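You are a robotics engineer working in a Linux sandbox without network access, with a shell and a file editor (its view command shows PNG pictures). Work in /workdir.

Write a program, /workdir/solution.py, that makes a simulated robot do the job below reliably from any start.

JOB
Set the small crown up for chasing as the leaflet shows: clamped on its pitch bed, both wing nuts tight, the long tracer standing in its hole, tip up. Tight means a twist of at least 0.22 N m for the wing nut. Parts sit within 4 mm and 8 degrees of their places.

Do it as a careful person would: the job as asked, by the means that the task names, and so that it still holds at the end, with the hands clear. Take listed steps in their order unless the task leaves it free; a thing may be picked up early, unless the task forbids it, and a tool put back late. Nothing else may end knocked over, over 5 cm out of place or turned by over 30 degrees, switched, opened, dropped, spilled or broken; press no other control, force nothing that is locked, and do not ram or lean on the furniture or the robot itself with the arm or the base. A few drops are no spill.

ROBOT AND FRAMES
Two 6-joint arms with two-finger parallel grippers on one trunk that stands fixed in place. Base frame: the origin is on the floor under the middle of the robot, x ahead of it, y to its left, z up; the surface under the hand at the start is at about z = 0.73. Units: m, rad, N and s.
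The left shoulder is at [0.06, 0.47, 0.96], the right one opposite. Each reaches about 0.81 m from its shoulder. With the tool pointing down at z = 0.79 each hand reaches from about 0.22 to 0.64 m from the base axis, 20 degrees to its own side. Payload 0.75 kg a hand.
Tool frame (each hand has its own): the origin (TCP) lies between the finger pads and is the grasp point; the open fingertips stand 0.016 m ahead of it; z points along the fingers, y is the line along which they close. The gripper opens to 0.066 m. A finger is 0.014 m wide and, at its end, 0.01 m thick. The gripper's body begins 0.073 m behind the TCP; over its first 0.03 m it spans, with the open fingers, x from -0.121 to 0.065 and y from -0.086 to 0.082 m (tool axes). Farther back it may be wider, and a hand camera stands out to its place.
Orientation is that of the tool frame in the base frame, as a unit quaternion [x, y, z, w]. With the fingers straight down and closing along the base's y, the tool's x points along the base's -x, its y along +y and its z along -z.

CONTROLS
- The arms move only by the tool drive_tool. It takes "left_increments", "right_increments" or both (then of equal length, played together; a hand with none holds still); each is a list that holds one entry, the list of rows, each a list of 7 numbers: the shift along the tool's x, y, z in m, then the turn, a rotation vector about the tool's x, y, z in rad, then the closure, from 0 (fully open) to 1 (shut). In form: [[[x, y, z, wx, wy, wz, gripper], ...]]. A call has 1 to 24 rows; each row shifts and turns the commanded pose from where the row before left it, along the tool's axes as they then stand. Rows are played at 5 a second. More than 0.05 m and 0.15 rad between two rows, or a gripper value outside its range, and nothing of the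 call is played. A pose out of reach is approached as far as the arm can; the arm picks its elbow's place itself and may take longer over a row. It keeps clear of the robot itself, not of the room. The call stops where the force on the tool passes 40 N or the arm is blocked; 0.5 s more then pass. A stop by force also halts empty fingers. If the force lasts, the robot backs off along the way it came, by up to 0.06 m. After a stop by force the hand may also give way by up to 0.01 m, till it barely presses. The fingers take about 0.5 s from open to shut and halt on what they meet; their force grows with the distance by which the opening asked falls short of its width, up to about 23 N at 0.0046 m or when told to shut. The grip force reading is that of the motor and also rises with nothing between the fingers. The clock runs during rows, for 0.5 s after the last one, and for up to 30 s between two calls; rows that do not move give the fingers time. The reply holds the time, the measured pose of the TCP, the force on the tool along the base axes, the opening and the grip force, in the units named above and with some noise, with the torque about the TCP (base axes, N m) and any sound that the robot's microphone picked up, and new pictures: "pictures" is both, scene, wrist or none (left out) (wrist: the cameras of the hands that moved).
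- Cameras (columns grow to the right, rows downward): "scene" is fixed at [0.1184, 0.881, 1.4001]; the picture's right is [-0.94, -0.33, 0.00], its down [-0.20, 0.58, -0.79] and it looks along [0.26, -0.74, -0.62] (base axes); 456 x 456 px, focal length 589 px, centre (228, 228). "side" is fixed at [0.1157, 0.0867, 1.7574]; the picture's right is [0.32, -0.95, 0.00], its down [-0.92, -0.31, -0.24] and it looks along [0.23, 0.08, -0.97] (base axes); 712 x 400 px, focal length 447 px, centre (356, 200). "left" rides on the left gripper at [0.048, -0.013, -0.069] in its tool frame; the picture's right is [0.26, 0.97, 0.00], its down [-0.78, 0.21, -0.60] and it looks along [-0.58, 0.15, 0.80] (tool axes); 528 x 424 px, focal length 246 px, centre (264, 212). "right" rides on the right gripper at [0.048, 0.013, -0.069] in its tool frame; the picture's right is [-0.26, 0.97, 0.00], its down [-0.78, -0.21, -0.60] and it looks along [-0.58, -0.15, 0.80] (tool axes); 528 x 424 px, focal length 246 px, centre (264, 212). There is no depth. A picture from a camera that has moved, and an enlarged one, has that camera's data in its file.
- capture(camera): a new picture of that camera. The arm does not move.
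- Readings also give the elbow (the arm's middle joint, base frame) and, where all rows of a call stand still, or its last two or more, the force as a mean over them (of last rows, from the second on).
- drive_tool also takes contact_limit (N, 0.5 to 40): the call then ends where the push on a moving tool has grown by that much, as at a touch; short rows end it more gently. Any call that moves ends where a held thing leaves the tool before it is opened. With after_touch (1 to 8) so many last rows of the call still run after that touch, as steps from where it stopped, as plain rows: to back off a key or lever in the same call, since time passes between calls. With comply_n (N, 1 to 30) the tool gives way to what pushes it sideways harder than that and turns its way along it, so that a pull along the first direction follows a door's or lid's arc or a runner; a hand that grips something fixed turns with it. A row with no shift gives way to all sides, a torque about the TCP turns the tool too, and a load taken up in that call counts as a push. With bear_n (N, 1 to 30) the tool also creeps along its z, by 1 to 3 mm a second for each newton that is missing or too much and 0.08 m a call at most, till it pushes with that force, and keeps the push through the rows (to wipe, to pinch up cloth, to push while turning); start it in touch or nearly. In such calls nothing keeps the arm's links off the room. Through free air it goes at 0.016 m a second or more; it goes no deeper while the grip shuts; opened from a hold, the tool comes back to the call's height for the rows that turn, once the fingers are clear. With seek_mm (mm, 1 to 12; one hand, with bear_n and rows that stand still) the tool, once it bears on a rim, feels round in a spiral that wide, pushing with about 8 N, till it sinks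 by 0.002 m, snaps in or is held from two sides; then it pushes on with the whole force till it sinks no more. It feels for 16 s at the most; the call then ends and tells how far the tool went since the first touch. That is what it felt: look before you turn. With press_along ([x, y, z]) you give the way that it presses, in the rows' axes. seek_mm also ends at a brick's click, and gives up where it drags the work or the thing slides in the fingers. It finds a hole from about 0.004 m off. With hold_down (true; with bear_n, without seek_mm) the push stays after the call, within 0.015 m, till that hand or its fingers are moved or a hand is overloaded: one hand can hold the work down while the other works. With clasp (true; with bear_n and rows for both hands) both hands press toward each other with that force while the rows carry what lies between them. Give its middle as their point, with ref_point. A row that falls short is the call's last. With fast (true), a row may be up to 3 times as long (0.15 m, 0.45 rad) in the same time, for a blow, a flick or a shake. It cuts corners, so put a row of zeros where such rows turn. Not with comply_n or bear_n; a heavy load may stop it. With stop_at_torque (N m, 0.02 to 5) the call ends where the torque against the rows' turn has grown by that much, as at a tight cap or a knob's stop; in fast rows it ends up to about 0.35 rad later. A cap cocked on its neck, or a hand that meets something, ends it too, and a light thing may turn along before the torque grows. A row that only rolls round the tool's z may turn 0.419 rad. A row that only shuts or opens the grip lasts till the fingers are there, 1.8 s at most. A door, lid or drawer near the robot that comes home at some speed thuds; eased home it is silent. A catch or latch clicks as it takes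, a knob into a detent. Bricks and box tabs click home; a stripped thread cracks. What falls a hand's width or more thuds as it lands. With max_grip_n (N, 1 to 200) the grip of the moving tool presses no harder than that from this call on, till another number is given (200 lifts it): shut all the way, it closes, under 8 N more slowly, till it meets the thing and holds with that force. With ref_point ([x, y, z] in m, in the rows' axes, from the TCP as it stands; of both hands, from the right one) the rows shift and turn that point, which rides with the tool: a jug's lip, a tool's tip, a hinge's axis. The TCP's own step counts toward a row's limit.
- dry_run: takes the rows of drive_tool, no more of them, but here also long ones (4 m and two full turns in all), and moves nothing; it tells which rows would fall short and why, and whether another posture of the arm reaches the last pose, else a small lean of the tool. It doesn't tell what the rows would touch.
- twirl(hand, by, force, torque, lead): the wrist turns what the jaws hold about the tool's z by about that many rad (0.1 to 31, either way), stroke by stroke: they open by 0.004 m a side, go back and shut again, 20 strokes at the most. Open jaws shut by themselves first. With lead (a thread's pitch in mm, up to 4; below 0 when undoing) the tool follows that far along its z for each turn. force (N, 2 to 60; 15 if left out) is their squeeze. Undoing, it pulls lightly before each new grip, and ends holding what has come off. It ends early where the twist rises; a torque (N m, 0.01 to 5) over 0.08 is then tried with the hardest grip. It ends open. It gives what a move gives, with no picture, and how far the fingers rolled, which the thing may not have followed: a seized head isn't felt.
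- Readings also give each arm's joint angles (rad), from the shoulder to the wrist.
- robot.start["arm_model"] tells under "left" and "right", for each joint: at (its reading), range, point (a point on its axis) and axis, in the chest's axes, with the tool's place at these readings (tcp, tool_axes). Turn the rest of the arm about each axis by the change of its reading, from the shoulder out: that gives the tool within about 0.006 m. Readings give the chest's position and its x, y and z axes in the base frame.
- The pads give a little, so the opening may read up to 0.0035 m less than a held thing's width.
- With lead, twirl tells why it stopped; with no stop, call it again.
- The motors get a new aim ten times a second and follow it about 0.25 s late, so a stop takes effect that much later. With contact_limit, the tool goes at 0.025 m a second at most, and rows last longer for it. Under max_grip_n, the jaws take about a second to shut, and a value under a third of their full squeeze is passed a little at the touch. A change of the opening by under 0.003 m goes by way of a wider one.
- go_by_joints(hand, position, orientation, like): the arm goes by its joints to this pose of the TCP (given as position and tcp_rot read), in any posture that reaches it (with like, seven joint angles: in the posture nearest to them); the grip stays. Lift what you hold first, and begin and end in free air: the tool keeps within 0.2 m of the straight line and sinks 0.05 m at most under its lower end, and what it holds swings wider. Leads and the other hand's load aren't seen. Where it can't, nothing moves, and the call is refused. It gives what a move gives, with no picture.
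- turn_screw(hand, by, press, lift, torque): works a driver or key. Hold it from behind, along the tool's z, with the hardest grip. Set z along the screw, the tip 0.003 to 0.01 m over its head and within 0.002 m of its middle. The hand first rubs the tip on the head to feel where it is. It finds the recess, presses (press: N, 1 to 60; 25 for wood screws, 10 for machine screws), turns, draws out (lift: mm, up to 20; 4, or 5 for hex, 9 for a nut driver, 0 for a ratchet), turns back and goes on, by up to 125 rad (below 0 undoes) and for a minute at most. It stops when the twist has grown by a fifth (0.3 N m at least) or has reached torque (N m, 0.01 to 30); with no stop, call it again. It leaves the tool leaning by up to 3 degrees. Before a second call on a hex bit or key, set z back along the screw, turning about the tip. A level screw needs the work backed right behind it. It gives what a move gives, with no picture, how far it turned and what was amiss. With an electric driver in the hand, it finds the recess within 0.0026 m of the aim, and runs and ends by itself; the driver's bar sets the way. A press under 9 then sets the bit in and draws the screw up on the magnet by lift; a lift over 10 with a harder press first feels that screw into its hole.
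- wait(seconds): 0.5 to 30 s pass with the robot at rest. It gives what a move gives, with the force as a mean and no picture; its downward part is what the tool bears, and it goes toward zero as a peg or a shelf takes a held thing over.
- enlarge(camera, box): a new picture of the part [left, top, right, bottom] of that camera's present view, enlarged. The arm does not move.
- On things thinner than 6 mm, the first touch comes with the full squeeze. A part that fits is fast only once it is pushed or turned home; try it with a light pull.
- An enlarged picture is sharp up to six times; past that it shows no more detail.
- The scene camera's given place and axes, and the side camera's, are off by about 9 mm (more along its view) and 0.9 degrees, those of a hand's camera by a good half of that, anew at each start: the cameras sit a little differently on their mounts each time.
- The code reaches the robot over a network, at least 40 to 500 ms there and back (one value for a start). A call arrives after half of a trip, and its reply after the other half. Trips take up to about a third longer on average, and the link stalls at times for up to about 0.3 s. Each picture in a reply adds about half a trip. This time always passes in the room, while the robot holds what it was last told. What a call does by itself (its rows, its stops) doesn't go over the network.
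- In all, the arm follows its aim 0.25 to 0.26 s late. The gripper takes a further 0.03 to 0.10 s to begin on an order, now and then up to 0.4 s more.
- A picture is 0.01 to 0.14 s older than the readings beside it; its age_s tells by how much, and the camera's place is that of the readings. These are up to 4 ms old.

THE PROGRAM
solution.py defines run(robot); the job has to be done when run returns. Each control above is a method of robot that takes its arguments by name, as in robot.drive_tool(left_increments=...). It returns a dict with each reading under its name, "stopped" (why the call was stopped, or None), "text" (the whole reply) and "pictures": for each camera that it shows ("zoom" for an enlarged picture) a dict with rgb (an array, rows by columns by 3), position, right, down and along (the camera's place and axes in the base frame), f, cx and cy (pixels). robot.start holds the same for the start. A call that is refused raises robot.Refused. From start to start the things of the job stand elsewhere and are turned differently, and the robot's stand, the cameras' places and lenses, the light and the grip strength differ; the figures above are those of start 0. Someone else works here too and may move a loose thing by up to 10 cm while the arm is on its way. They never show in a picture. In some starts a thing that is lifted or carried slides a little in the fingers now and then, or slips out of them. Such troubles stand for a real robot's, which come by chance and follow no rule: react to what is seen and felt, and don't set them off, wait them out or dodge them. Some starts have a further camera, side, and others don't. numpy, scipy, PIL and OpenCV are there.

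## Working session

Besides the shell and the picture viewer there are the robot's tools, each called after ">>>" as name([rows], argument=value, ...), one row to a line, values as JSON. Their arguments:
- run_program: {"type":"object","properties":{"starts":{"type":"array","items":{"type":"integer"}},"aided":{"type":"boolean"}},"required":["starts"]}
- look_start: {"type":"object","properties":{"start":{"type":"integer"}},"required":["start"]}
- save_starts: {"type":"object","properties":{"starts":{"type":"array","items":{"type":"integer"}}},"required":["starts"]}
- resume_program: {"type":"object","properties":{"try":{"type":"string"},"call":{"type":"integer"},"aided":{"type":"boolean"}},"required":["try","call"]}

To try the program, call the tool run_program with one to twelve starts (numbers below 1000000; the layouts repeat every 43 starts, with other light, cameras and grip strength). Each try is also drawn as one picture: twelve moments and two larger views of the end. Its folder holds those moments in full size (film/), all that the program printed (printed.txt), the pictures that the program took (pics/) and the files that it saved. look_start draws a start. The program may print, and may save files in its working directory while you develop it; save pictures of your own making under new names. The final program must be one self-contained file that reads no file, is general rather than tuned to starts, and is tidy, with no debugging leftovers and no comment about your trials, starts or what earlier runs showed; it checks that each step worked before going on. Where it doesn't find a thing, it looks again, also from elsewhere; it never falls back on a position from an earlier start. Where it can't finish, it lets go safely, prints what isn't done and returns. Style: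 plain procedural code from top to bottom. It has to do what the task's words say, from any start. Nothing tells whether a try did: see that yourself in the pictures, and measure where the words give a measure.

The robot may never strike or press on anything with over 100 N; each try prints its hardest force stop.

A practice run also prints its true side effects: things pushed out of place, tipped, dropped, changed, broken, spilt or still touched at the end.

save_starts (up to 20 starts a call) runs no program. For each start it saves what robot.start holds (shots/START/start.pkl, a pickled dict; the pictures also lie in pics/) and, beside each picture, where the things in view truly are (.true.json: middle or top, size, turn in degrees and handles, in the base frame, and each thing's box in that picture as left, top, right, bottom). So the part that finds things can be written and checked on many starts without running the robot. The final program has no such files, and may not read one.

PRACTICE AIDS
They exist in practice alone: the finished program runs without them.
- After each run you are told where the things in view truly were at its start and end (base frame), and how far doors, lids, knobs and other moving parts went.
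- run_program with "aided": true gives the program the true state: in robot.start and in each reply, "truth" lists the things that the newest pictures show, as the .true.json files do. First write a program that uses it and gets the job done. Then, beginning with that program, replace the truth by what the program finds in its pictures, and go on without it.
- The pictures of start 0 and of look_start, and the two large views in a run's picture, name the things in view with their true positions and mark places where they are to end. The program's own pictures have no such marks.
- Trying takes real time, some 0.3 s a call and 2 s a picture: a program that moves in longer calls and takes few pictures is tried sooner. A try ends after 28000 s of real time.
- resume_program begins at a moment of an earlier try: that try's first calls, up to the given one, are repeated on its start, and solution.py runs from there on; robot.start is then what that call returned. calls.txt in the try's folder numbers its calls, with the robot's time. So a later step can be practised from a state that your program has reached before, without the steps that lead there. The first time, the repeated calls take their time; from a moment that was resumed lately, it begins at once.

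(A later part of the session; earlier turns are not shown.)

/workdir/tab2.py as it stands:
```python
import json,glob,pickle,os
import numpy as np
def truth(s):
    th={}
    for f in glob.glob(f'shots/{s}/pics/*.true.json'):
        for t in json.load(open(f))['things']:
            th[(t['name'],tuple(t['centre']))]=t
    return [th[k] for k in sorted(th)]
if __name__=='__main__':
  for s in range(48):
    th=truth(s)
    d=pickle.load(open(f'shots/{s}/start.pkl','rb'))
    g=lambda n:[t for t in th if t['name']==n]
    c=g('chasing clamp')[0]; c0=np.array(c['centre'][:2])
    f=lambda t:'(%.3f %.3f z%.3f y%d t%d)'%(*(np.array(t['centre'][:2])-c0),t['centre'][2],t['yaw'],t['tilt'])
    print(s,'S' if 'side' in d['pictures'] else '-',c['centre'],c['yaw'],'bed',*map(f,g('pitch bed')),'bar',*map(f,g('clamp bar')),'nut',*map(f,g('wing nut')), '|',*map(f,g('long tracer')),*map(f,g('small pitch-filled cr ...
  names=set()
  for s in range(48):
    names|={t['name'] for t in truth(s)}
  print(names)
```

```bash
cd /workdir; for s in 36 0 3; do echo == $s; cut -c1-190 runs/036_start$s/dev.txt | grep -E "plan|FAIL|LOST|SEAT|TIGHTEN|STOP|wiggle|BACK|tw 0\.[3-9]|tw 1"; done; grep -B1 -A22 "plan.*nut.*w3" runs/036_start36/dev.txt | cut -c1-190
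```

```text
== 36
#63 plan bed ('left', 'g25 w55', '[ 0.  24.5 23.7] [0. 0. 0.]', True, 3.5) 0.2s
#98 SEAT bed left t 201.3
#98 plan crown ('left', 'g6 w57', '[ 0.  19.8 70.2] [-90.  90.   0.]', True, 3.8) 0.2s
#132 SEAT crown left t 257.1
#132 plan bar ('right', 'g17 w24', '[  0.  46. 103.] [  0.   0. 180.]', True, 3.4) 0.0s
#170 SEAT bar right t 317.0
#170 plan other nut ('left', 'g105 w3', '[ 68.   46.  122.5] [ 0.  0. 60.]', True, 6.9) 9.4s
#209 SEAT other nut left t 381.0
  [309 drive_tool] STOP stopped in row 20 (left hand): the torque grew by the amount asked; the commanded pose is now the measured one
  [312 drive_tool] STOP stopped in row 1 (left hand): the held thing left the tool; the commanded pose is now the measured one
#315    stroke [ 67.3  46.1 125.6] -1.12>2.45 tw 0.60 see True s0.67 [ 68.3  46.7 114.3] [ 0.2  1.6 35.3] T[ 0.   0.  -0.7] y35.0 t0
#316 TIGHTEN other nut True t 586.5
#316 plan nut ('right', 'g9 w40', '[-68.   46.  122.5] [ 0.  0. 15.]', True, 3.1) 0.1s
#357 SEAT nut right t 639.7
  [461 drive_tool] STOP stopped in row 17 (right hand): the torque grew by the amount asked; the commanded pose is now the measured one
#467    stroke [-67.4  45.4 128. ] -1.00>2.08 tw 0.55 see True s0.73 [-67.9  46.2 114.3] [-0.2 -0.3 -9.5] T[ 0.   0.  -0.7] y170.0 t0
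#468 TIGHTEN nut True t 853.1
  [483 drive_tool] STOP stopped in row 6 (left hand): the torque grew by the amount asked; the commanded pose is now the measured one
#489    stroke [ 67.9  45.8 127.1] -1.50>-0.56 tw 0.85 see True s0.70 [ 67.8  46.4 113.9] [-0.2  0.4 27.9] T[ 0.   0.  -1.1] y28.0 t0
#490 TIGHTEN other nut True t 888.4
#490 plan tracer ('right', 'g22 w9', '[-30.  -85.   36.5] [30. 90.  0.]', False, 10.7) 3.2s
#522 plan tracer ('right', 'g22 w9', '[-30.  -85.   36.5] [30. 90.  0.]', False, 10.7) 2.4s
#553 plan tracer ('right', 'g40 w9', '[  0.  -85.   58.3] [0. 0. 0.]', True, 6.0) 0.1s
#592 SEAT tracer right t 1025.0
== 0
#61 plan bed ('left', 'g25 w55', '[ 0.  24.5 23.7] [0. 0. 0.]', True, 3.4) 0.1s
#93 SEAT bed left t 165.4
#93 plan crown ('left', 'g5 w57', '[ 0.  19.8 70.2] [-90.  90.   0.]', True, 3.7) 0.2s
#125 SEAT crown left t 201.2
#125 plan bar ('left', 'g64 w24', '[  0.  46. 103.] [0. 0. 0.]', True, 6.4) 1.7s
#168 SEAT bar left t 240.0
#168 plan other nut ('left', 'g10 w40', '[ 68.   46.  122.5] [0. 0. 0.]', True, 3.0) 0.1s
#202 SEAT other nut left t 274.9
  [296 drive_tool] STOP stopped in row 10 (left hand): the torque grew by the amount asked; the commanded pose is now the measured one
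  [297 drive_tool] STOP stopped in row 2 (left hand): the held thing left the tool; the commanded pose is now the measured one
  [306 drive_tool] STOP stopped in row 6 (left hand): the torque grew by the amount asked; the commanded pose is now the measured one
  [309 drive_tool] STOP stopped in row 1 (left hand): the held thing left the tool; the commanded pose is now the measured one
#312    stroke [ 69.   44.8 128.9] -0.09>0.90 tw 0.68 see True s0.68 [ 67.5  46.3 114.4] [  0.4   0.7 147.7] T[ 0.   0.  -0.6] y148.0 t0
#313 TIGHTEN other nut True t 451.5
#313 plan nut ('right', 'g39 w17', '[ -90. -240.    0.] [0. 0. 0.]', False, 8.1) 6.3s
#349 plan nut ('left', 'g11 w40', '[-68.   46.  122.5] [0. 0. 0.]', True, 3.0) 0.2s
#387 SEAT nut left t 541.2
  [486 drive_tool] STOP stopped in row 9 (left hand): the torque grew by the amount asked; the commanded pose is now the measured one
#492    stroke [-68.4  46.7 130.3] -1.11>0.57 tw 0.64 see True s0.72 [-68.2  46.3 115.1] [ -0.2   0.5 155.1] T[0.  0.  0.1] y155.0 t0
#493 TIGHTEN nut True t 708.6
  [507 drive_tool] STOP stopped in row 6 (left hand): the torque grew by the amount asked; the commanded pose is now the measured one
  [510 drive_tool] STOP stopped in row 1 (left hand): the held thing left the tool; the commanded pose is now the measured one
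#513    stroke [ 68.1  45.8 127. ] 0.06>1.03 tw 0.82 see True s0.69 [ 67.6  46.4 114.4] [  0.1   0.7 140.6] T[ 0.   0.  -0.7] y141.0 t0
#514 TIGHTEN other nut True t 734.2
#514 plan tracer ('right', 'g20 w9', '[  30.  -300.     4.9] [-150.   90.    0.]', False, 9.6) 3.1s
#546 plan tracer ('left', 'g43 w9', '[  0.  -85.   58.3] [  0.   0. 180.]', True, 6.2) 0.1s
#587 SEAT tracer left t 819.8
== 3
#61 plan bed ('left', 'g25 w55', '[ 0.  24.5 23.7] [0. 0. 0.]', True, 3.4) 0.1s
#100 SEAT bed left t 212.2
#100 plan crown ('left', 'g6 w57', '[ 0.  19.8 70.2] [-90.  90.   0.]', True, 3.8) 0.1s
#135 SEAT crown left t 268.4
#135 plan bar ('right', 'g16 w24', '[-30.  -70.   34.6] [  0.   0. 180.]', False, 6.2) 2.1s
#166 plan bar ('left', 'g16 w24', '[  0.  46. 103.] [0. 0. 0.]', True, 3.0) 0.1s
#204 SEAT bar left t 387.0
#204 plan nut ('right', 'g39 w17', '[-60.  -70.   31.6] [  0.   0. 180.]', False, 8.2) 5.6s
#237 plan nut ('left', 'g8 w40', '[ 68.   46.  122.5] [  0.   0. 180.]', True, 3.1) 0.1s
#273 SEAT nut left t 499.9
  [386 drive_tool] STOP stopped in row 9 (left hand): the torque grew by the amount asked; the commanded pose is now the measured one
#391    stroke [ 67.8  47.1 126.4] -1.16>0.47 tw 0.49 see True s0.72 [ 67.5  46.1 114.9] [  0.2   0.6 158.7] T[ 0.  -0.  -0.1] y159.0 t0
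#392 TIGHTEN nut True t 735.8
#392 plan other nut ('right', 'g15 w40', '[-68.   46.  122.5] [  0.   0. 150.]', True, 3.6) 0.0s
#435 SEAT other nut right t 796.3
  [532 drive_tool] STOP stopped in row 22 (right hand): the torque grew by the amount asked; the commanded pose is now the measured one
  [535 drive_tool] STOP stopped in row 1 (right hand): the held thing left the tool; the commanded pose is now the measured one
#538    stroke [-66.4  45.8 130.4] -1.02>2.72 tw 0.44 see True s0.70 [-68.1  46.2 115. ] [ -0.3   0.4 127.5] T[ 0.  -0.  -0.1] y128.0 t0
  [543 drive_tool] STOP stopped in row 5 (right hand): the torque grew by the amount asked; the commanded pose is now the measured one
  [546 drive_tool] STOP stopped in row 1 (right hand): the held thing left the tool; the commanded pose is now the measured one
#549    stroke [-67.3  46.2 131.6] -1.15>-0.29 tw 0.70 see True s0.70 [-69.2  45.8 113.9] [ -0.2   0.5 120.3] T[ 0.  -0.  -1.1] y120.0 t0
#550 TIGHTEN other nut True t 1024.9
  [566 drive_tool] STOP stopped in row 6 (left hand): the torque grew by the amount asked; the commanded pose is now the measured one
#572    stroke [ 66.4  45.6 126.8] -0.34>0.63 tw 0.68 see True s0.71 [ 68.   45.8 114.9] [ -0.1   0.4 150.1] T[ 0.  -0.  -0.1] y150.0 t0
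#573 TIGHTEN nut True t 1065.2
#573 plan tracer ('right', 'g22 w9', '[ -90.  -300.     4.9] [-120.   90.    0.]', False, 9.2) 2.3s
#604 plan tracer ('right', 'g39 w9', '[  0.  -85.   58.3] [0. 0. 0.]', True, 5.9) 0.1s
#636    wiggle sank 9.1 [1.6, 1.5, 0.2]
#645 SEAT tracer right t 1178.4
CK bar call 170
#170 plan other nut ('left', 'g105 w3', '[ 68.   46.  122.5] [ 0.  0. 60.]', True, 6.9) 9.4s
#174  confirm other nut True s0.59 moved [-0.6  0.4 -1.1] [-0.5  0.4  0. ] T[-0.8  1.7 -1.2] y156.0 t0
#183   lower 8 [-0.6 -0.1 -0.3] [ 0.1 -0.1  0.2] F [-1.3, -0.4, 4.1]
#187   held True s0.66 moved [ 3.6 -0.6 -5.3] [-0.4 22.  -1.2] gap 0.003 at [126.2  16.6  46.6] [ 35.6 -16.1 135.6] T[-0.5  1.5  0.1] y135.0 t39
#189   sight left True [-0.3 -0.5  0.2  0.6 -0.4  0.7]
#190   held True s0.58 moved [-0.   0.2  0.5] [-0.2  0.5  0.8] gap 0.003 at [ 65.3  48.3 163.5] [ 0.3 -0.7 59.3] T[-1.7  1.1  0.5] y59.0 t1
#203   lower 12 [-0.5  0.2  1. ] [-0.6  0.3  0.1] F [-0.4, 2.5, 8.4]
#205   held True s0.63 moved [ 0.3 -0.4 -0.9] [-1.   0.5 -1. ] gap 0.0029 at [ 67.5  47.  123.1] [-0.2  0.2 61.5] T[-0.5  1.1  1. ] y62.0 t0
#209  confirm other nut True s0.62 moved [ 0.4  1.1 -0. ] [ 0.6 -0.4  1.6] T[0.4 0.9 0.4] y62.0 t0
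#209 SEAT other nut left t 381.0
CK other_nut call 209
#212     see True s0.71 [ 68.2  46.4 122.2] [ 0.  -0.3 61.1] T[0.  0.  0.2] y62.0 t0
#220   lower 7 [-0.  -1.2  0.5] [ 0.5 -0.5 -0.5] F [2.9, -1.7, 2.1]
#227    stroke [ 68.   44.8 134.7] -1.95>2.90 tw 0.02 see True s0.69 [ 68.4  47.  121.1] [ 0.3  0.9 13.7] T[ 0.   0.  -0.9] y-167.0 t0
#235    stroke [ 67.9  45.6 132.1] -1.12>2.90 tw 0.07 see True s0.68 [ 68.7  47.  120.4] [0.2 0.4 5.1] T[ 0.   0.  -0.6] y5.0 t0
#243    stroke [ 67.5  45.6 132.6] -0.98>2.90 tw 0.02 see True s0.68 [ 68.5  47.  119.7] [ 0.3  1.1 13.4] T[ 0.   0.  -0.3] y-167.0 t0
#252    stroke [ 70.5  46.1 133.8] -1.10>2.90 tw 0.02 see True s0.68 [ 68.4  47.1 119. ] [ 0.2  0.6 14.2] T[ 0.   0.  -1.1] y14.0 t0
#261    stroke [ 67.6  46.7 130.5] -1.11>2.89 tw 0.09 see True s0.71 [ 68.6  47.  118.6] [ 0.3  1.5 10.4] T[ 0.   0.  -0.4] y-170.0 t0
#269    stroke [ 68.2  46.3 130.7] -0.98>2.90 tw 0.08 see True s0.70 [ 68.7  47.1 118.1] [ 0.3  1.2 14.6] T[ 0.   0.  -0.9] y14.0 t0
#277    stroke [ 68.2  47.5 130.6] -1.13>2.90 tw 0.12 see True s0.68 [ 68.4  46.9 117.2] [ 0.2  1.3 13.8] T[ 0.   0.  -0.9] y-167.0 t0
#284    stroke [ 67.   45.3 129.6] -1.11>2.90 tw 0.07 see True s0.68 [ 68.6  46.9 116.6] [ 0.3  1.2 13.5] T[ 0.   0.  -0.4] y13.0 t0
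#291    stroke [ 68.1  45.  128.6] -1.10>2.90 tw 0.07 see True s0.70 [ 68.5  46.9 115.9] [ 0.3  1.2 11.9] T[ 0.   0.  -1.1] y-169.0 t0
#298    stroke [ 67.1  45.8 126.2] -1.08>2.90 tw -0.05 see True s0.69 [ 68.5  47.1 115.3] [ 0.3  1.3 13.6] T[ 0.   0.  -0.8] y13.0 t0
```

```bash
cd /workdir; sed -n '/#490 plan tracer/,$p' runs/036_start36/dev.txt | cut -c1-200;  sed -n '/#573 plan tracer/,$p' runs/036_start3/dev.txt | cut -c1-200; sed -n '1,29p' runs/036_start18/dev.txt | cut -c1-200
```

```text
#490 plan tracer ('right', 'g22 w9', '[-30.  -85.   36.5] [30. 90.  0.]', False, 10.7) 3.2s
#495  confirm tracer True s0.61 moved [ 0.1 -0.6 -0.4] [1.6 0.3 0.1] T[-0.7 -0.7 -0.9] y-90.0 t90
#503   lower 7 [-1.9 -0.3 -0.1] [ 0.1  0.3 -0.3] F [-2.3, -0.8, 2.2]
#507   held True s0.71 moved [-2.6  0.6 -3.4] [ 1.1 -2.5 -0.5] gap 0.0091 at [ 131.9 -286.2   62.9] [-18.5  88.3 -18.1] T[2.1 0.8 2. ] y-90.0 t91
#507  put_down 
#510   held True s0.72 moved [ 0.  -0.   0.1] [ 0.  -0.1  0.1] gap 0.0091 at [ 131.2 -285.3   64.7] [101.2  89.1 101.5] T[2.4 0.7 1.7] y-90.0 t92
#520   lower 9 [ 1.  -0.2  3.6] [ 0.2 -0.5  0. ] F [-2.2, -1.0, 6.1]
#522 plan tracer ('right', 'g22 w9', '[-30.  -85.   36.5] [30. 90.  0.]', False, 10.7) 2.4s
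#525  confirm tracer True s0.65 moved [-1.1 -0.7  0.2] [ 0.3 -0.  -0.4] T[ 0.2 -0.4 -0.7] y-90.0 t90
#533   lower 7 [-1.1 -0.4  0.6] [-0.5 -0.1 -0.1] F [-2.2, -1.1, 2.3]
#537   held True s0.70 moved [-2.4  0.6 -3. ] [ 0.9 -2.5 -0.6] gap 0.0091 at [ 131.  -285.3   63.5] [-11.5  88.4 -10.9] T[2.2 0.7 2.5] y-90.0 t90
#537  put_down 
#540   held True s0.80 moved [-0.1 -0.3  2. ] [-1.7  0.1 -0.1] gap 0.0091 at [-33.  -83.6  82.2] [93.2 88.1 63.7] T[ 2.2 -0.7  1.2] y-120.0 t92
#551   lower 10 [0.7 0.7 3.6] [ 0.3 -0.1 -0.2] F [-2.3, -4.1, 5.0]
#553 plan tracer ('right', 'g40 w9', '[  0.  -85.   58.3] [0. 0. 0.]', True, 6.0) 0.1s
#556  confirm tracer True s0.75 moved [-1.5  1.4 -0.3] [-0.4 -0.9 -1.1] T[-0.3  0.3 -0.8] y-121.0 t90
#564   lower 7 [-1.  -0.5 -0.6] [-0.   0.2 -0.2] F [-5.6, -6.5, 5.0]
#568   held True s0.83 moved [-1.9  0.1  0.2] [-0.5  0.1 -0.8] gap 0.0089 at [-31.7 -84.7  76.5] [63.3 88.8 32.1] T[ 0.5 -0.8 -1.5] y-121.0 t90
#570   sight right True [-0.   0.  -0.   0.1 -0.6 -0.4]
#571   held True s0.57 moved [ 1.2 -0.1 -0.4] [1.2 1.8 1.6] gap 0.0089 at [ -3.6 -86.3 100. ] [ 1.   2.2 -2.3] T[-0.5  0.7  2.2] y-92.0 t1
#586   lower 14 [-0.9  1.   2.9] [-0.1 -0.9  0.5] F [-3.8, -4.5, 5.6]
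#588   held True s0.59 moved [-0.   0.1 -0. ] [ 0.   0.1 -0.5] gap 0.0089 at [ -1.7 -83.9  60.2] [-0.4 -0.8  0.8] T[-0.7  1.1  2.4] y-89.0 t2
#592  confirm tracer True s0.68 moved [ 0.6 -0.1 -0.6] [-0.   0.4  0.8] T[-0.4 -0.1 -0.1] y-89.0 t0
#592 SEAT tracer right t 1025.0
CK tracer call 592
RESULT None calls 593 t 1032.0
#573 plan tracer ('right', 'g22 w9', '[ -90.  -300.     4.9] [-120.   90.    0.]', False, 9.2) 2.3s
#578  confirm tracer True s0.49 moved [ 0.7 -0.7  0.1] [ 1.4  0.2 -0.2] T[ 2.7 -0.6 -0.6] y-90.0 t90
#585   lower 6 [-2.2 -1.2 -1.6] [-0.5  0.4 -0. ] F [-11.5, -4.3, 1.6]
#589   held True s0.57 moved [-0.5 -0.5  0.5] [-1.9 -0.5  0.3] gap 0.0088 at [ 131.9 -287.4   54.5] [131.5  87.4 131.1] T[ 2.1 -0.4 -1.5] y-90.0 t91
#589  put_down 
#592   held True s0.63 moved [ 2.2  0.4 -1.1] [ 1.7 -1.2 -0.1] gap 0.0088 at [ -87.3 -303.2   49.9] [-52.2  88.2  67.5] T[-0.4  1.  -0.1] y30.0 t89
#602   lower 9 [0.2 0.7 2.1] [-0.9  0.4  0.1] F [-2.3, -3.4, 15.8]
#604 plan tracer ('right', 'g39 w9', '[  0.  -85.   58.3] [0. 0. 0.]', True, 5.9) 0.1s
#608  confirm tracer True s0.64 moved [-1.2 -0.8  0.2] [1.2 0.3 0. ] T[-0.3  0.4  0.1] y30.0 t90
#616   lower 7 [ 0.3  1.  -0. ] [ 0.5 -0.3  0.4] F [-0.9, 0.3, 3.8]
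#620   held True s0.60 moved [-1.3  0.1  0.1] [-0.4 -2.7 -0.1] gap 0.0088 at [ -91.2 -301.4   49.5] [-152.2   88.3  -31.8] T[0.7 0.7 0.5] y30.0 t90
#623   sight right True [ 0.6 -0.5  0.2 -0.3  0.7 -0.1]
#624   held True s0.55 moved [0.1 0.1 0.6] [-0.3 -0.2 -0.2] gap 0.0088 at [ -0.1 -83.8 104.1] [-0.2  0.4 -0.2] T[-1.1  0.2 -1.7] y-89.0 t1
#636    wiggle sank 9.1 [1.6, 1.5, 0.2]
#639   lower 14 [-0.7 -1.1  0.8] [ 0.  -0.8  0.1] F [-1.7, -5.7, 2.6]
#641   held True s0.65 moved [-0.3  0.  -0.1] [-0.2 -2.5 -0. ] gap 0.0088 at [ -1.6 -86.1  57.9] [-0.1  1.7  0. ] T[-0.6 -0.1 -0.9] y-90.0 t1
#645  confirm tracer True s0.61 moved [-1.5 -0.5 -0.1] [-0.2  0.4  0.3] T[-0.5  0.5  0.4] y-90.0 t0
#645 SEAT tracer right t 1178.4
CK tracer call 645
RESULT None calls 647 t 1188.3
#46  study bed s0.74 [ 98.5 194.2  -1.8] [  -0.5    1.8 -173.4] T[ 2.1 -1.  -1.8] y97.0 t0
#48  study crown s0.60 [-39.8 245.4  35.8] [ 8.8 89.5 98.6] T[0.2 0.4 0.8] y0.0 t90
#52  study bar s0.84 [ 104.7 -209.9    2.1] [   2.1    0.6 -144.5] T[ 0.6 -0.7 -0.5] y125.0 t0
#55  study nut s0.58 [ -30.  -389.    -6.2] [98.1  0.  -2.4] T[ 0.6 -0.9 -0.8] y-3.0 t98
#58  study other nut s0.76 [ -52.9 -247.4    0.2] [ -0.   -0.2 -28.4] T[ 0.1 -0.3  0.1] y152.0 t0
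#61  study tracer s0.70 [ 132.4 -285.5   18.8] [-87.7  89.1 -87.7] T[-0.4 -0.5 -0.2] y-90.0 t90
CK ready call 61
#61 plan bed ('left', 'g10 w55', '[ 60. 210.   0.] [  0.   0. -30.]', False, 9.7) 1.3s
#65  confirm bed True s0.75 moved [-1.2 -0.   1.7] [-0.   1.4 -0. ] T[ 1.2 -1.  -0. ] y97.0 t0
#73   lower 7 [-2.7  0.4  0. ] [0.2 1.3 0. ] F [-8.0, 4.8, 2.1]
#76   held True s0.68 moved [-1.1  1.  -0.5] [-1.3 -0.4 -0.5] gap 0.0559 at [ 93.2 194.4  34.6] [  -0.8   -0.5 -172.9] T[ 0.3 -1.8  0.6] y97.0 t1
#76  put_down 
#78   held True s0.75 moved [1.1 0.1 0.4] [ 0.4 -1.4  0.5] gap 0.0559 at [ 58.8 208.7  40.2] [  1.4  -0.1 -30.3] T[-0.4  0.4  0.2] y-120.0 t0
#89   lower 10 [-0.8  0.6  1.3] [-0.3  0.3  0. ] F [-7.9, 5.9, 3.1]
#91 plan bed ('left', 'g21 w55', '[ 0.  24.5 23.7] [0. 0. 0.]', True, 6.7) 2.2s
#94  confirm bed True s0.80 moved [-0.2  0.3  0.5] [-0.6  0.5  0.1] T[-0.1 -0.5  0.5] y-120.0 t0
#102   lower 7 [ 0.1  0.  -0. ] [-0.1  0.1 -0.2] F [-8.8, 2.1, 4.0]
#105   held True s0.51 moved [-0.1 -0.7  0.5] [1.6 2.2 1.1] gap 0.0558 at [ 59.1 212.2  36.9] [  1.9   1.1 -32.3] T[-1.  -1.4  0.8] y-120.0 t1
#107   sight left False [0. 0. 0. 0. 0. 0.]
#107   held True s0.60 moved [0.5 1.2 0.2] [-1.2  0.5 -0.9] gap 0.0558 at [-1.7 27.3 62. ] [1.  0.7 1.5] T[ 0.5 -1.  -1. ] y-88.0 t1
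#118   lower 10 [ 0.7 -0.8  2.5] [-0.9  0.   0. ] F [-5.4, 4.2, 2.3]
#119   held True s0.70 moved [-1.6 -0.3 -0.5] [ 0.2 -0.8  0.1] gap 0.0558 at [ 0.4 23.2 26.7] [-1.7  0.  -0.2] T[ 0.4 -1.3  0.7] y-89.0 t2
#122   sight left False [0. 0. 0. 0. 0. 0.]
#122   held True s0.59 moved [-0.2 -0.8 -0.1] [ 1.3 -2.   1. ] gap 0.0558 at [-1.4 26.8 66.1] [-1.9  0.1 -1.6] T[-1.3 -0.7  1.1] y-89.0 t2
#134    wiggle sank 0.9 [-3.7, 8.0, 4.9]
#136    wiggle sank 1.1 [-7.0, 10.4, 7.6]
#137   lower 14 [ 0.3 -0.5  6. ] [ 1.  -0.5 -0.3] F [0.5, 1.7, 0.7]
#138   held True s0.68 moved [-1.   1.8  0.9] [-1.9 -2.4 -0.8] gap 0.0558 at [ 2.1 22.7 29. ] [-1.4 -1.2  1.7] T[ 0.8 -0.9  1. ] y-88.0 t2
#141   sight left True [-0.1 -0.2 -0.2 -0.3  1.  -0.6]
```

```bash
cd /workdir; cat an19.py an41.py an44.py; grep -B5 -A3 NONE plan_a.txt; python3 tab2.py | head -60; grep NONE plan_b.txt; grep -c . plan_b.txt
```

```text
from dev import *
from tab2 import truth
import time
def fake(s):
    st=pickle.load(open(f'shots/{s}/start.pkl','rb')); set_up_arms(st); THINGS.clear()
    c=[t for t in truth(s) if t['name']=='chasing clamp'][0]['centre']
    for h in HANDS: ARMS[h]['foot']=shift(-c[0],-c[1],-.745)@ARMS[h]['foot']
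    n=0
    for t in truth(s):
        A=shift(*(np.array(t['centre'])-[c[0],c[1],.745])); y=t.get('yaw',0)*DEG
        if t['name']=='pitch bed': new_thing('bed','bed')['pose']=A@spin(2,y+90*DEG)@shift(z=-.015)
        if t['name']=='clamp bar': new_thing('bar','bar')['pose']=A@spin(2,y+90*DEG)@shift(z=-.004)
        if t['name']=='wing nut':
            n+=1; new_thing('nut%d'%n,'nut')['pose']=A@spin(2,y)@spin(0,t.get('tilt',0)*DEG)@shift(z=-.011)
        if t['name']=='long tracer': new_thing('tracer','tracer')['pose']=A@LYING
        if t['name'].startswith('small pitch'): new_thing('crown','crown')['pose']=A@spin(2,90*DEG)@LYING
    return c
GOALS=dict(bed=[shift(0,.0245,.0237)],crown=[shift(0,.0198,.0702)@spin(2,90*DEG)@LYING],bar=turns(shift(0,.046,.103),2),nut1=turns(shift(.068,.046,.1225),24),nut2=turns(shift(-.068,.046,.1225),24),tracer=turns(shift(0,-.085,.059),2))
if __name__=='__main__':
  for s in map(int,sys.argv[1:]):
    c=fake(s); print(s,c[:2])
    for n,g in GOALS.items():
        t=THINGS[n]; txt=''; t0=time.time()
        for k in range(4):
            p=plan(t,g)
            if p is None: txt+=' NONE'; t['pose']=g[0]; break
            G=t['grasps'][p['grasp']]
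            lean=lambda P:round(np.arccos(np.clip(-(P@G['tool'])[2,2],-1,1))/DEG)
            txt+=' | %s w%d l%d>%d c%.1f'%(p['hand'][0],G['width']*1e3,lean(t['pose']),lean(p['pose']),p['cost'])
            t['pose']=p['pose']
            if p['last']: break
            txt+=' @%s'%(p['pose'][:3,3]*1e3).round().astype(int).tolist()
        print('  ',n,txt,'%.1fs'%(time.time()-t0))
from an19 import *
s=int(sys.argv[1]); name=sys.argv[2]; fake(s)
for n,g in GOALS.items():
    if n==name: break
    THINGS[n]['pose']=g[0]
t=THINGS[name]; parts=obstacles(t)
names=['ROOM%d'%i for i in range(len(ROOM))]+['BASE%d'%i for i,p in enumerate(BASE) if p['faces'] is not None]+['STAND']*len(STANDS)+['TRUNK']*len(TRUNK)
for k,g in enumerate(t['grasps']):
    at=t['pose']@g['approach']; rc=[float(reach_costs(h,at[None])[0]) for h in HANDS]
    if min(rc)<np.inf:
        pts=apply(at,hand_skin(open_gap(g))); cl=[min(clearance(pts+(0,0,r),[p]) for r in (0,.015,.03)) for p in parts]
        print(k,'w%d'%(g['width']*1e3),'lean %d'%(np.arccos(-at[2,2])/DEG),np.round(rc,1),'room %.1f'%room_cost(at,g['gap'],parts),[(names[i] if i<len(names) else 'thing',round(float(c)*1e3,1)) for i,c in enumerate(cl) if c<.003])
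"""random displacements: an44.py seed n"""
from an19 import *
rng=np.random.default_rng(int(sys.argv[1]))
for it in range(int(sys.argv[2])):
    s=int(rng.integers(43)); c=fake(s); name=rng.choice(['bed','crown','bar','nut1','nut2','nut2s','tracer']); side=name=='nut2s'; name=name.rstrip('s')
    for n,g in GOALS.items():
        if n==name: break
        THINGS[n]['pose']=g[0]
    t=THINGS[name]; P0=t['pose']; parts=[p for p in obstacles(t) if p[2][2]>.002]
    for k in range(200):
        a=rng.uniform(0,7); d=rng.uniform(.03,.1); xy=middle_of(t,P0)[:2]+d*np.array([np.cos(a),np.sin(a)])
        yaw=np.arctan2(P0[1,0],P0[0,0])+rng.uniform(-.5,.5) if name not in('tracer','crown') else rng.uniform(0,7)
        P=shift(*xy)@spin(2,yaw)@t['rests'][int(side)]
        if -.14<xy[0]<.21 and abs(xy[1])<.36 and clearance(apply(P,shape_skin(t['shape'])),parts)>.004: break
    else: continue
    t['pose']=P; t0=time.time(); p=plan(t,GOALS[name])
    print(s,name+'s'*side,(xy*1e3).round(),round(yaw/DEG),'NONE' if p is None else '%s w%d own%.1f c%.1f'%(p['hand'],t['grasps'][p['grasp']]['width']*1e3,t['grasps'][p['grasp']]['cost'],p['cost']),'%.0fs'%(time.time()-t0),flush=True)
   tracer  | r w9 l0>0 c9.2 @[-30, -85, 37] | r w9 l40>50 c5.9 2.5s
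19 [0.367, 0.002]
   bed  | l w55 l10>10 c3.6 0.1s
   crown  | l w57 l10>10 c3.8 0.1s
   bar  | r w24 l10>10 c3.6 0.0s
   nut1  NONE 15.7s
   nut2  | r w40 l10>10 c3.1 0.1s
   tracer  | r w9 l35>55 c7.3 2.3s
20 [0.467, 0.102]
0 S [0.367, 0.202, 0.807] -90.0 bed (0.156 0.039 z0.760 y-58 t0) bar (0.129 -0.197 z0.756 y-126 t13) nut (-0.039 -0.233 z0.756 y-20 t0) (0.218 -0.299 z0.756 y4 t0) | (0.133 -0.285 z0.764 y-90 t90) (-0.040 0.245 z0.780 y0 t90)
1 S [0.367, 0.102, 0.807] -90.0 bed (0.183 0.102 z0.760 y110 t0) bar (-0.022 -0.242 z0.752 y46 t0) nut (-0.055 -0.152 z0.756 y-2 t0) (0.190 -0.124 z0.756 y-36 t0) | (0.133 -0.285 z0.764 y-90 t90) (-0.040 0.245 z0.780 y0 t90)
2 S [0.367, 0.002, 0.807] -90.0 bed (0.098 0.327 z0.760 y17 t0) bar (0.159 -0.067 z0.752 y-16 t0) nut (-0.044 -0.295 z0.756 y126 t0) (0.043 -0.282 z0.756 y30 t0) | (0.133 -0.285 z0.764 y-90 t90) (-0.040 0.245 z0.780 y0 t90)
3 S [0.417, 0.052, 0.807] -90.0 bed (0.081 0.184 z0.760 y175 t0) bar (0.020 -0.190 z0.761 y-90 t0) nut (-0.061 -0.322 z0.756 y34 t0) (0.204 -0.155 z0.756 y-128 t0) | (0.133 -0.285 z0.764 y-90 t90) (-0.040 0.245 z0.780 y0 t90)
4 S [0.367, 0.002, 0.807] -90.0 bed (0.043 0.302 z0.760 y-83 t0) bar (-0.024 -0.297 z0.752 y-126 t0) nut (0.114 -0.347 z0.756 y71 t0) (0.130 -0.187 z0.756 y99 t0) | (0.133 -0.285 z0.764 y-90 t90) (-0.040 0.245 z0.780 y0 t90)
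5 S [0.417, 0.002, 0.807] -90.0 bed (0.134 0.226 z0.760 y-116 t0) bar (0.020 -0.190 z0.761 y-90 t0) nut (0.055 -0.242 z0.756 y-99 t0) (0.146 -0.069 z0.756 y132 t0) | (0.133 -0.285 z0.764 y-90 t90) (-0.040 0.245 z0.780 y0 t90)
6 S [0.417, 0.052, 0.807] -90.0 bed (0.083 0.297 z0.760 y-144 t0) bar (0.057 -0.326 z0.752 y-83 t0) nut (0.055 -0.240 z0.756 y-98 t0) (0.181 -0.047 z0.756 y-15 t0) | (0.133 -0.285 z0.764 y-90 t90) (-0.040 0.245 z0.780 y0 t90)
7 S [0.367, 0.002, 0.807] -90.0 bed (0.168 0.312 z0.760 y-34 t0) bar (0.186 -0.072 z0.752 y172 t0) nut (0.002 -0.281 z0.756 y92 t0) (0.126 -0.238 z0.756 y145 t0) | (0.133 -0.285 z0.764 y-90 t90) (-0.040 0.245 z0.780 y0 t90)
8 S [0.417, 0.002, 0.807] -90.0 bed (0.125 0.265 z0.760 y137 t0) bar (0.020 -0.190 z0.761 y-90 t0) nut (0.072 -0.236 z0.756 y-144 t0) (0.125 -0.341 z0.756 y46 t0) | (0.133 -0.285 z0.764 y-90 t90) (-0.040 0.245 z0.780 y0 t90)
9 S [0.417, -0.048, 0.807] -90.0 bed (0.109 0.196 z0.760 y165 t0) bar (0.155 -0.132 z0.752 y153 t0) nut (-0.116 -0.316 z0.756 y7 t0) (-0.097 -0.206 z0.756 y-23 t0) | (0.133 -0.285 z0.764 y-90 t90) (-0.040 0.245 z0.780 y0 t90)
10 S [0.367, 0.002, 0.807] -90.0 bed (0.177 0.279 z0.760 y-81 t0) bar (0.145 -0.210 z0.752 y-56 t0) nut (0.112 -0.361 z0.756 y-7 t0) (0.151 -0.059 z0.756 y171 t0) | (0.133 -0.285 z0.764 y-90 t90) (-0.040 0.245 z0.780 y0 t90)
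11 S [0.417, 0.052, 0.807] -90.0 bed (0.125 0.309 z0.760 y-153 t0) bar (0.020 -0.190 z0.761 y-90 t0) nut (-0.074 -0.354 z0.756 y-54 t0) (-0.023 -0.300 z0.756 y141 t0) | (0.133 -0.285 z0.764 y-90 t90) (-0.040 0.245 z0.780 y0 t90)
12 S [0.417, 0.052, 0.807] -90.0 bed (0.095 0.221 z0.760 y14 t0) bar (-0.016 -0.239 z0.752 y-90 t0) nut (-0.124 -0.187 z0.756 y100 t0) (0.207 -0.183 z0.756 y-7 t0) | (0.133 -0.285 z0.764 y-90 t90) (-0.040 0.245 z0.780 y0 t90)
13 S [0.417, 0.002, 0.807] -90.0 bed (0.044 0.222 z0.760 y-99 t0) bar (0.136 -0.140 z0.752 y-7 t0) nut (-0.041 -0.149 z0.756 y9 t0) (0.192 -0.149 z0.756 y89 t0) | (0.133 -0.285 z0.764 y-90 t90) (-0.040 0.245 z0.780 y0 t90)
14 S [0.367, 0.202, 0.807] -90.0 bed (0.166 -0.044 z0.760 y-95 t0) bar (0.043 -0.228 z0.756 y-94 t13) nut (-0.073 -0.254 z0.756 y-105 t0) (-0.044 -0.381 z0.741 y26 t0) | (0.133 -0.285 z0.764 y-90 t90) (-0.040 0.245 z0.780 y0 t90)
15 S [0.417, -0.048, 0.807] -90.0 bed (0.045 0.198 z0.760 y-86 t0) bar (0.137 -0.108 z0.752 y-168 t0) nut (-0.023 -0.244 z0.756 y132 t0) (0.043 -0.254 z0.756 y16 t0) | (0.133 -0.285 z0.764 y-90 t90) (-0.040 0.245 z0.780 y0 t90)
16 S [0.467, 0.102, 0.807] -90.0 bed (0.165 0.280 z0.760 y123 t0) bar (0.020 -0.190 z0.761 y-90 t0) nut (0.017 -0.300 z0.756 y-110 t0) (0.089 -0.355 z0.756 y-90 t0) | (0.133 -0.285 z0.764 y-90 t90) (-0.040 0.245 z0.780 y0 t90)
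17 S [0.367, 0.002, 0.807] -90.0 bed (0.169 0.259 z0.760 y130 t0) bar (0.110 -0.357 z0.752 y-89 t0) nut (-0.055 -0.225 z0.756 y-131 t0) (0.185 -0.109 z0.756 y130 t0) | (0.133 -0.285 z0.764 y-90 t90) (-0.040 0.245 z0.780 y0 t90)
18 S [0.417, -0.048, 0.807] -90.0 bed (0.096 0.195 z0.760 y97 t0) bar (0.104 -0.209 z0.752 y125 t0) nut (-0.053 -0.247 z0.756 y152 t0) (-0.031 -0.399 z0.738 y-3 t98) | (0.133 -0.285 z0.764 y-90 t90) (-0.040 0.245 z0.780 y0 t90)
19 S [0.367, 0.002, 0.807] -90.0 bed (0.155 0.244 z0.760 y41 t0) bar (0.000 -0.265 z0.756 y141 t11) nut (0.006 -0.389 z0.738 y35 t98) (0.139 -0.161 z0.756 y81 t0) | (0.133 -0.285 z0.764 y-90 t90) (-0.040 0.245 z0.780 y0 t90)
20 S [0.467, 0.102, 0.807] -90.0 bed (0.114 0.310 z0.760 y108 t0) bar (-0.011 -0.350 z0.752 y93 t0) nut (-0.110 -0.225 z0.756 y169 t0) (0.142 -0.324 z0.756 y-1 t0) | (0.133 -0.285 z0.764 y-90 t90) (-0.040 0.245 z0.780 y0 t90)
21 S [0.367, 0.002, 0.807] -90.0 bed (0.060 0.262 z0.760 y111 t0) bar (0.040 -0.234 z0.752 y-87 t0) nut (0.124 -0.066 z0.756 y172 t0) (0.162 -0.119 z0.756 y-113 t0) | (0.133 -0.285 z0.764 y-90 t90) (-0.040 0.245 z0.780 y0 t90)
22 S [0.417, 0.052, 0.807] -90.0 bed (0.136 0.183 z0.760 y90 t0) bar (-0.041 -0.342 z0.752 y91 t0) nut (-0.007 -0.153 z0.756 y-165 t0) (0.127 -0.332 z0.756 y-50 t0) | (0.133 -0.285 z0.764 y-90 t90) (-0.040 0.245 z0.780 y0 t90)
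23 S [0.367, -0.098, 0.807] -90.0 bed (0.080 0.223 z0.760 y-38 t0) bar (-0.005 -0.351 z0.752 y-97 t0) nut (0.015 -0.147 z0.756 y176 t0) (0.215 -0.285 z0.756 y-101 t0) | (0.133 -0.285 z0.764 y-90 t90) (-0.040 0.245 z0.780 y0 t90)
24 S [0.467, 0.102, 0.807] -90.0 bed (0.142 0.184 z0.760 y164 t0) bar (0.028 -0.239 z0.752 y-80 t0) nut (-0.071 -0.310 z0.756 y26 t0) (0.185 -0.343 z0.756 y-40 t0) | (0.133 -0.285 z0.764 y-90 t90) (-0.040 0.245 z0.780 y0 t90)
25 S [0.417, -0.048, 0.807] -90.0 bed (0.118 0.286 z0.760 y-151 t0) bar (0.128 -0.113 z0.752 y1 t0) nut (-0.104 -0.171 z0.756 y-90 t0) (-0.038 -0.398 z0.738 y-3 t98) | (0.133 -0.285 z0.764 y-90 t90) (-0.040 0.245 z0.780 y0 t90)
26 S [0.367, 0.002, 0.807] -90.0 bed (0.081 0.236 z0.760 y21 t0) bar (0.162 -0.095 z0.752 y30 t0) nut (-0.091 -0.298 z0.756 y175 t0) (0.048 -0.244 z0.756 y-62 t0) | (0.133 -0.285 z0.764 y-90 t90) (-0.040 0.245 z0.780 y0 t90)
27 S [0.367, 0.002, 0.807] -90.0 bed (0.064 0.235 z0.760 y178 t0) bar (-0.025 -0.261 z0.752 y57 t0) nut (0.131 -0.115 z0.756 y-74 t0) (0.172 -0.249 z0.756 y176 t0) | (0.133 -0.285 z0.764 y-90 t90) (-0.040 0.245 z0.780 y0 t90)
28 S [0.367, 0.002, 0.807] -90.0 bed (0.124 0.312 z0.760 y-124 t0) bar (0.130 -0.233 z0.752 y101 t0) nut (-0.032 -0.154 z0.756 y168 t0) (0.046 -0.304 z0.756 y-14 t0) | (0.133 -0.285 z0.764 y-90 t90) (-0.040 0.245 z0.780 y0 t90)
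29 S [0.367, 0.052, 0.807] -90.0 bed (0.104 0.318 z0.760 y-165 t0) bar (0.020 -0.190 z0.761 y-90 t0) nut (-0.086 -0.317 z0.756 y-171 t0) (0.090 -0.250 z0.756 y-27 t0) | (0.133 -0.285 z0.764 y-90 t90) (-0.040 0.245 z0.780 y0 t90)
30 S [0.417, -0.048, 0.807] -90.0 bed (0.061 0.351 z0.760 y-89 t0) bar (0.020 -0.190 z0.761 y-90 t0) nut (-0.120 -0.226 z0.756 y-34 t0) (-0.095 -0.284 z0.756 y-61 t0) | (0.133 -0.285 z0.764 y-90 t90) (-0.040 0.245 z0.780 y0 t90)
31 S [0.417, 0.102, 0.807] -90.0 bed (0.180 0.248 z0.760 y94 t0) bar (-0.011 -0.250 z0.752 y98 t0) nut (-0.130 -0.142 z0.756 y-91 t0) (-0.024 -0.334 z0.756 y144 t0) | (0.133 -0.285 z0.764 y-90 t90) (-0.040 0.245 z0.780 y0 t90)
32 S [0.417, -0.048, 0.807] -90.0 bed (0.129 0.228 z0.760 y-36 t0) bar (0.129 -0.244 z0.752 y-98 t0) nut (-0.047 -0.322 z0.756 y-56 t0) (0.147 -0.093 z0.756 y-57 t0) | (0.133 -0.285 z0.764 y-90 t90) (-0.040 0.245 z0.780 y0 t90)
33 S [0.367, -0.048, 0.807] -90.0 bed (0.160 0.101 z0.760 y136 t0) bar (0.155 -0.121 z0.752 y23 t0) nut (0.032 -0.213 z0.756 y81 t0) (0.142 -0.366 z0.756 y15 t0) | (0.133 -0.285 z0.764 y-90 t90) (-0.040 0.245 z0.780 y0 t90)
34 S [0.367, -0.098, 0.807] -90.0 bed (0.112 0.284 z0.760 y-84 t0) bar (0.015 -0.267 z0.756 y150 t7) nut (0.104 -0.386 z0.738 y7 t98) (0.152 -0.222 z0.756 y-4 t0) | (0.133 -0.285 z0.764 y-90 t90) (-0.040 0.245 z0.780 y0 t90)
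35 S [0.417, -0.098, 0.807] -90.0 bed (0.138 0.206 z0.760 y159 t0) bar (-0.036 -0.250 z0.752 y-70 t0) nut (0.080 -0.337 z0.756 y83 t0) (0.129 -0.236 z0.756 y38 t0) | (0.133 -0.285 z0.764 y-90 t90) (-0.040 0.245 z0.780 y0 t90)
36 S [0.367, 0.002, 0.807] -90.0 bed (0.086 0.274 z0.760 y61 t0) bar (0.102 -0.180 z0.758 y79 t6) nut (0.126 -0.369 z0.756 y-112 t0) (0.135 0.017 z0.756 y156 t0) | (0.133 -0.285 z0.764 y-90 t90) (-0.040 0.245 z0.780 y0 t90)
37 S [0.467, 0.052, 0.807] -90.0 bed (0.135 0.310 z0.760 y34 t0) bar (-0.028 -0.268 z0.757 y-174 t5) nut (0.052 -0.270 z0.756 y-121 t0) (0.109 -0.337 z0.756 y162 t0) | (0.133 -0.285 z0.764 y-90 t90) (-0.040 0.245 z0.780 y0 t90)
38 S [0.367, 0.002, 0.807] -90.0 bed (0.139 0.280 z0.760 y-155 t0) bar (0.000 -0.293 z0.752 y6 t0) nut (0.097 -0.244 z0.756 y166 t0) (0.195 -0.162 z0.756 y3 t0) | (0.133 -0.285 z0.764 y-90 t90) (-0.040 0.245 z0.780 y0 t90)
39 S [0.417, -0.098, 0.807] -90.0 bed (0.088 0.324 z0.760 y-100 t0) bar (0.020 -0.190 z0.761 y-90 t0) nut (0.001 -0.349 z0.756 y-127 t0) (0.202 -0.174 z0.756 y19 t0) | (0.133 -0.285 z0.764 y-90 t90) (-0.040 0.245 z0.780 y0 t90)
40 S [0.417, 0.002, 0.807] -90.0 bed (0.113 0.286 z0.760 y39 t0) bar (0.020 -0.190 z0.761 y-90 t0) nut (0.152 -0.023 z0.756 y39 t0) (0.159 -0.175 z0.756 y-18 t0) | (0.133 -0.285 z0.764 y-90 t90) (-0.040 0.245 z0.780 y0 t90)
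41 S [0.367, 0.002, 0.807] -90.0 bed (0.047 0.306 z0.760 y-107 t0) bar (0.155 -0.179 z0.752 y170 t0) nut (-0.101 -0.341 z0.756 y95 t0) (0.037 -0.318 z0.756 y6 t0) | (0.132 -0.285 z0.764 y-90 t90) (-0.040 0.245 z0.780 y0 t90)
42 S [0.417, -0.048, 0.807] -90.0 bed (0.072 0.330 z0.760 y-31 t0) bar (0.020 -0.190 z0.761 y-90 t0) nut (0.087 -0.367 z0.756 y-112 t0) (0.196 -0.133 z0.756 y146 t0) | (0.133 -0.285 z0.764 y-90 t90) (-0.040 0.245 z0.780 y0 t90)
43 S [0.367, 0.202, 0.807] -90.0 bed (0.156 0.039 z0.760 y-58 t0) bar (0.129 -0.197 z0.756 y-126 t13) nut (-0.039 -0.233 z0.756 y-20 t0) (0.218 -0.299 z0.756 y4 t0) | (0.133 -0.285 z0.764 y-90 t90) (-0.040 0.245 z0.780 y0 t90)
44 S [0.367, 0.102, 0.807] -90.0 bed (0.183 0.102 z0.760 y110 t0) bar (-0.022 -0.242 z0.752 y46 t0) nut (-0.055 -0.152 z0.756 y-2 t0) (0.190 -0.124 z0.756 y-36 t0) | (0.133 -0.285 z0.764 y-90 t90) (-0.040 0.245 z0.780 y0 t90)
45 S [0.367, 0.002, 0.807] -90.0 bed (0.098 0.327 z0.760 y17 t0) bar (0.159 -0.067 z0.752 y-15 t0) nut (-0.044 -0.295 z0.756 y126 t0) (0.043 -0.282 z0.756 y30 t0) | (0.133 -0.285 z0.764 y-90 t90) (-0.040 0.245 z0.780 y0 t90)
46 S [0.417, 0.052, 0.807] -90.0 bed (0.081 0.184 z0.760 y175 t0) bar (0.020 -0.190 z0.761 y-90 t0) nut (-0.061 -0.322 z0.756 y34 t0) (0.204 -0.155 z0.756 y-128 t0) | (0.133 -0.285 z0.764 y-90 t90) (-0.040 0.245 z0.780 y0 t90)
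47 S [0.367, 0.002, 0.807] -90.0 bed (0.043 0.302 z0.760 y-83 t0) bar (-0.024 -0.297 z0.752 y-126 t0) nut (0.114 -0.347 z0.756 y71 t0) (0.130 -0.187 z0.756 y99 t0) | (0.133 -0.285 z0.764 y-90 t90) (-0.040 0.245 z0.780 y0 t90)
{'blue name plate', 'chasing clamp', 'yellow name plate', 'long tracer', 'wing nut', 'clamp bar', 'small pitch-filled crown', 'leaflet', 'grey work board', 'pitch bed', 'plate block', 'red name plate'}
23 nut2s [ 205. -256.] -93 NONE 18s
10 nut2s [196. -80.] 155 NONE 14s
37 nut2s [ 187. -326.] 162 NONE 16s
98
```

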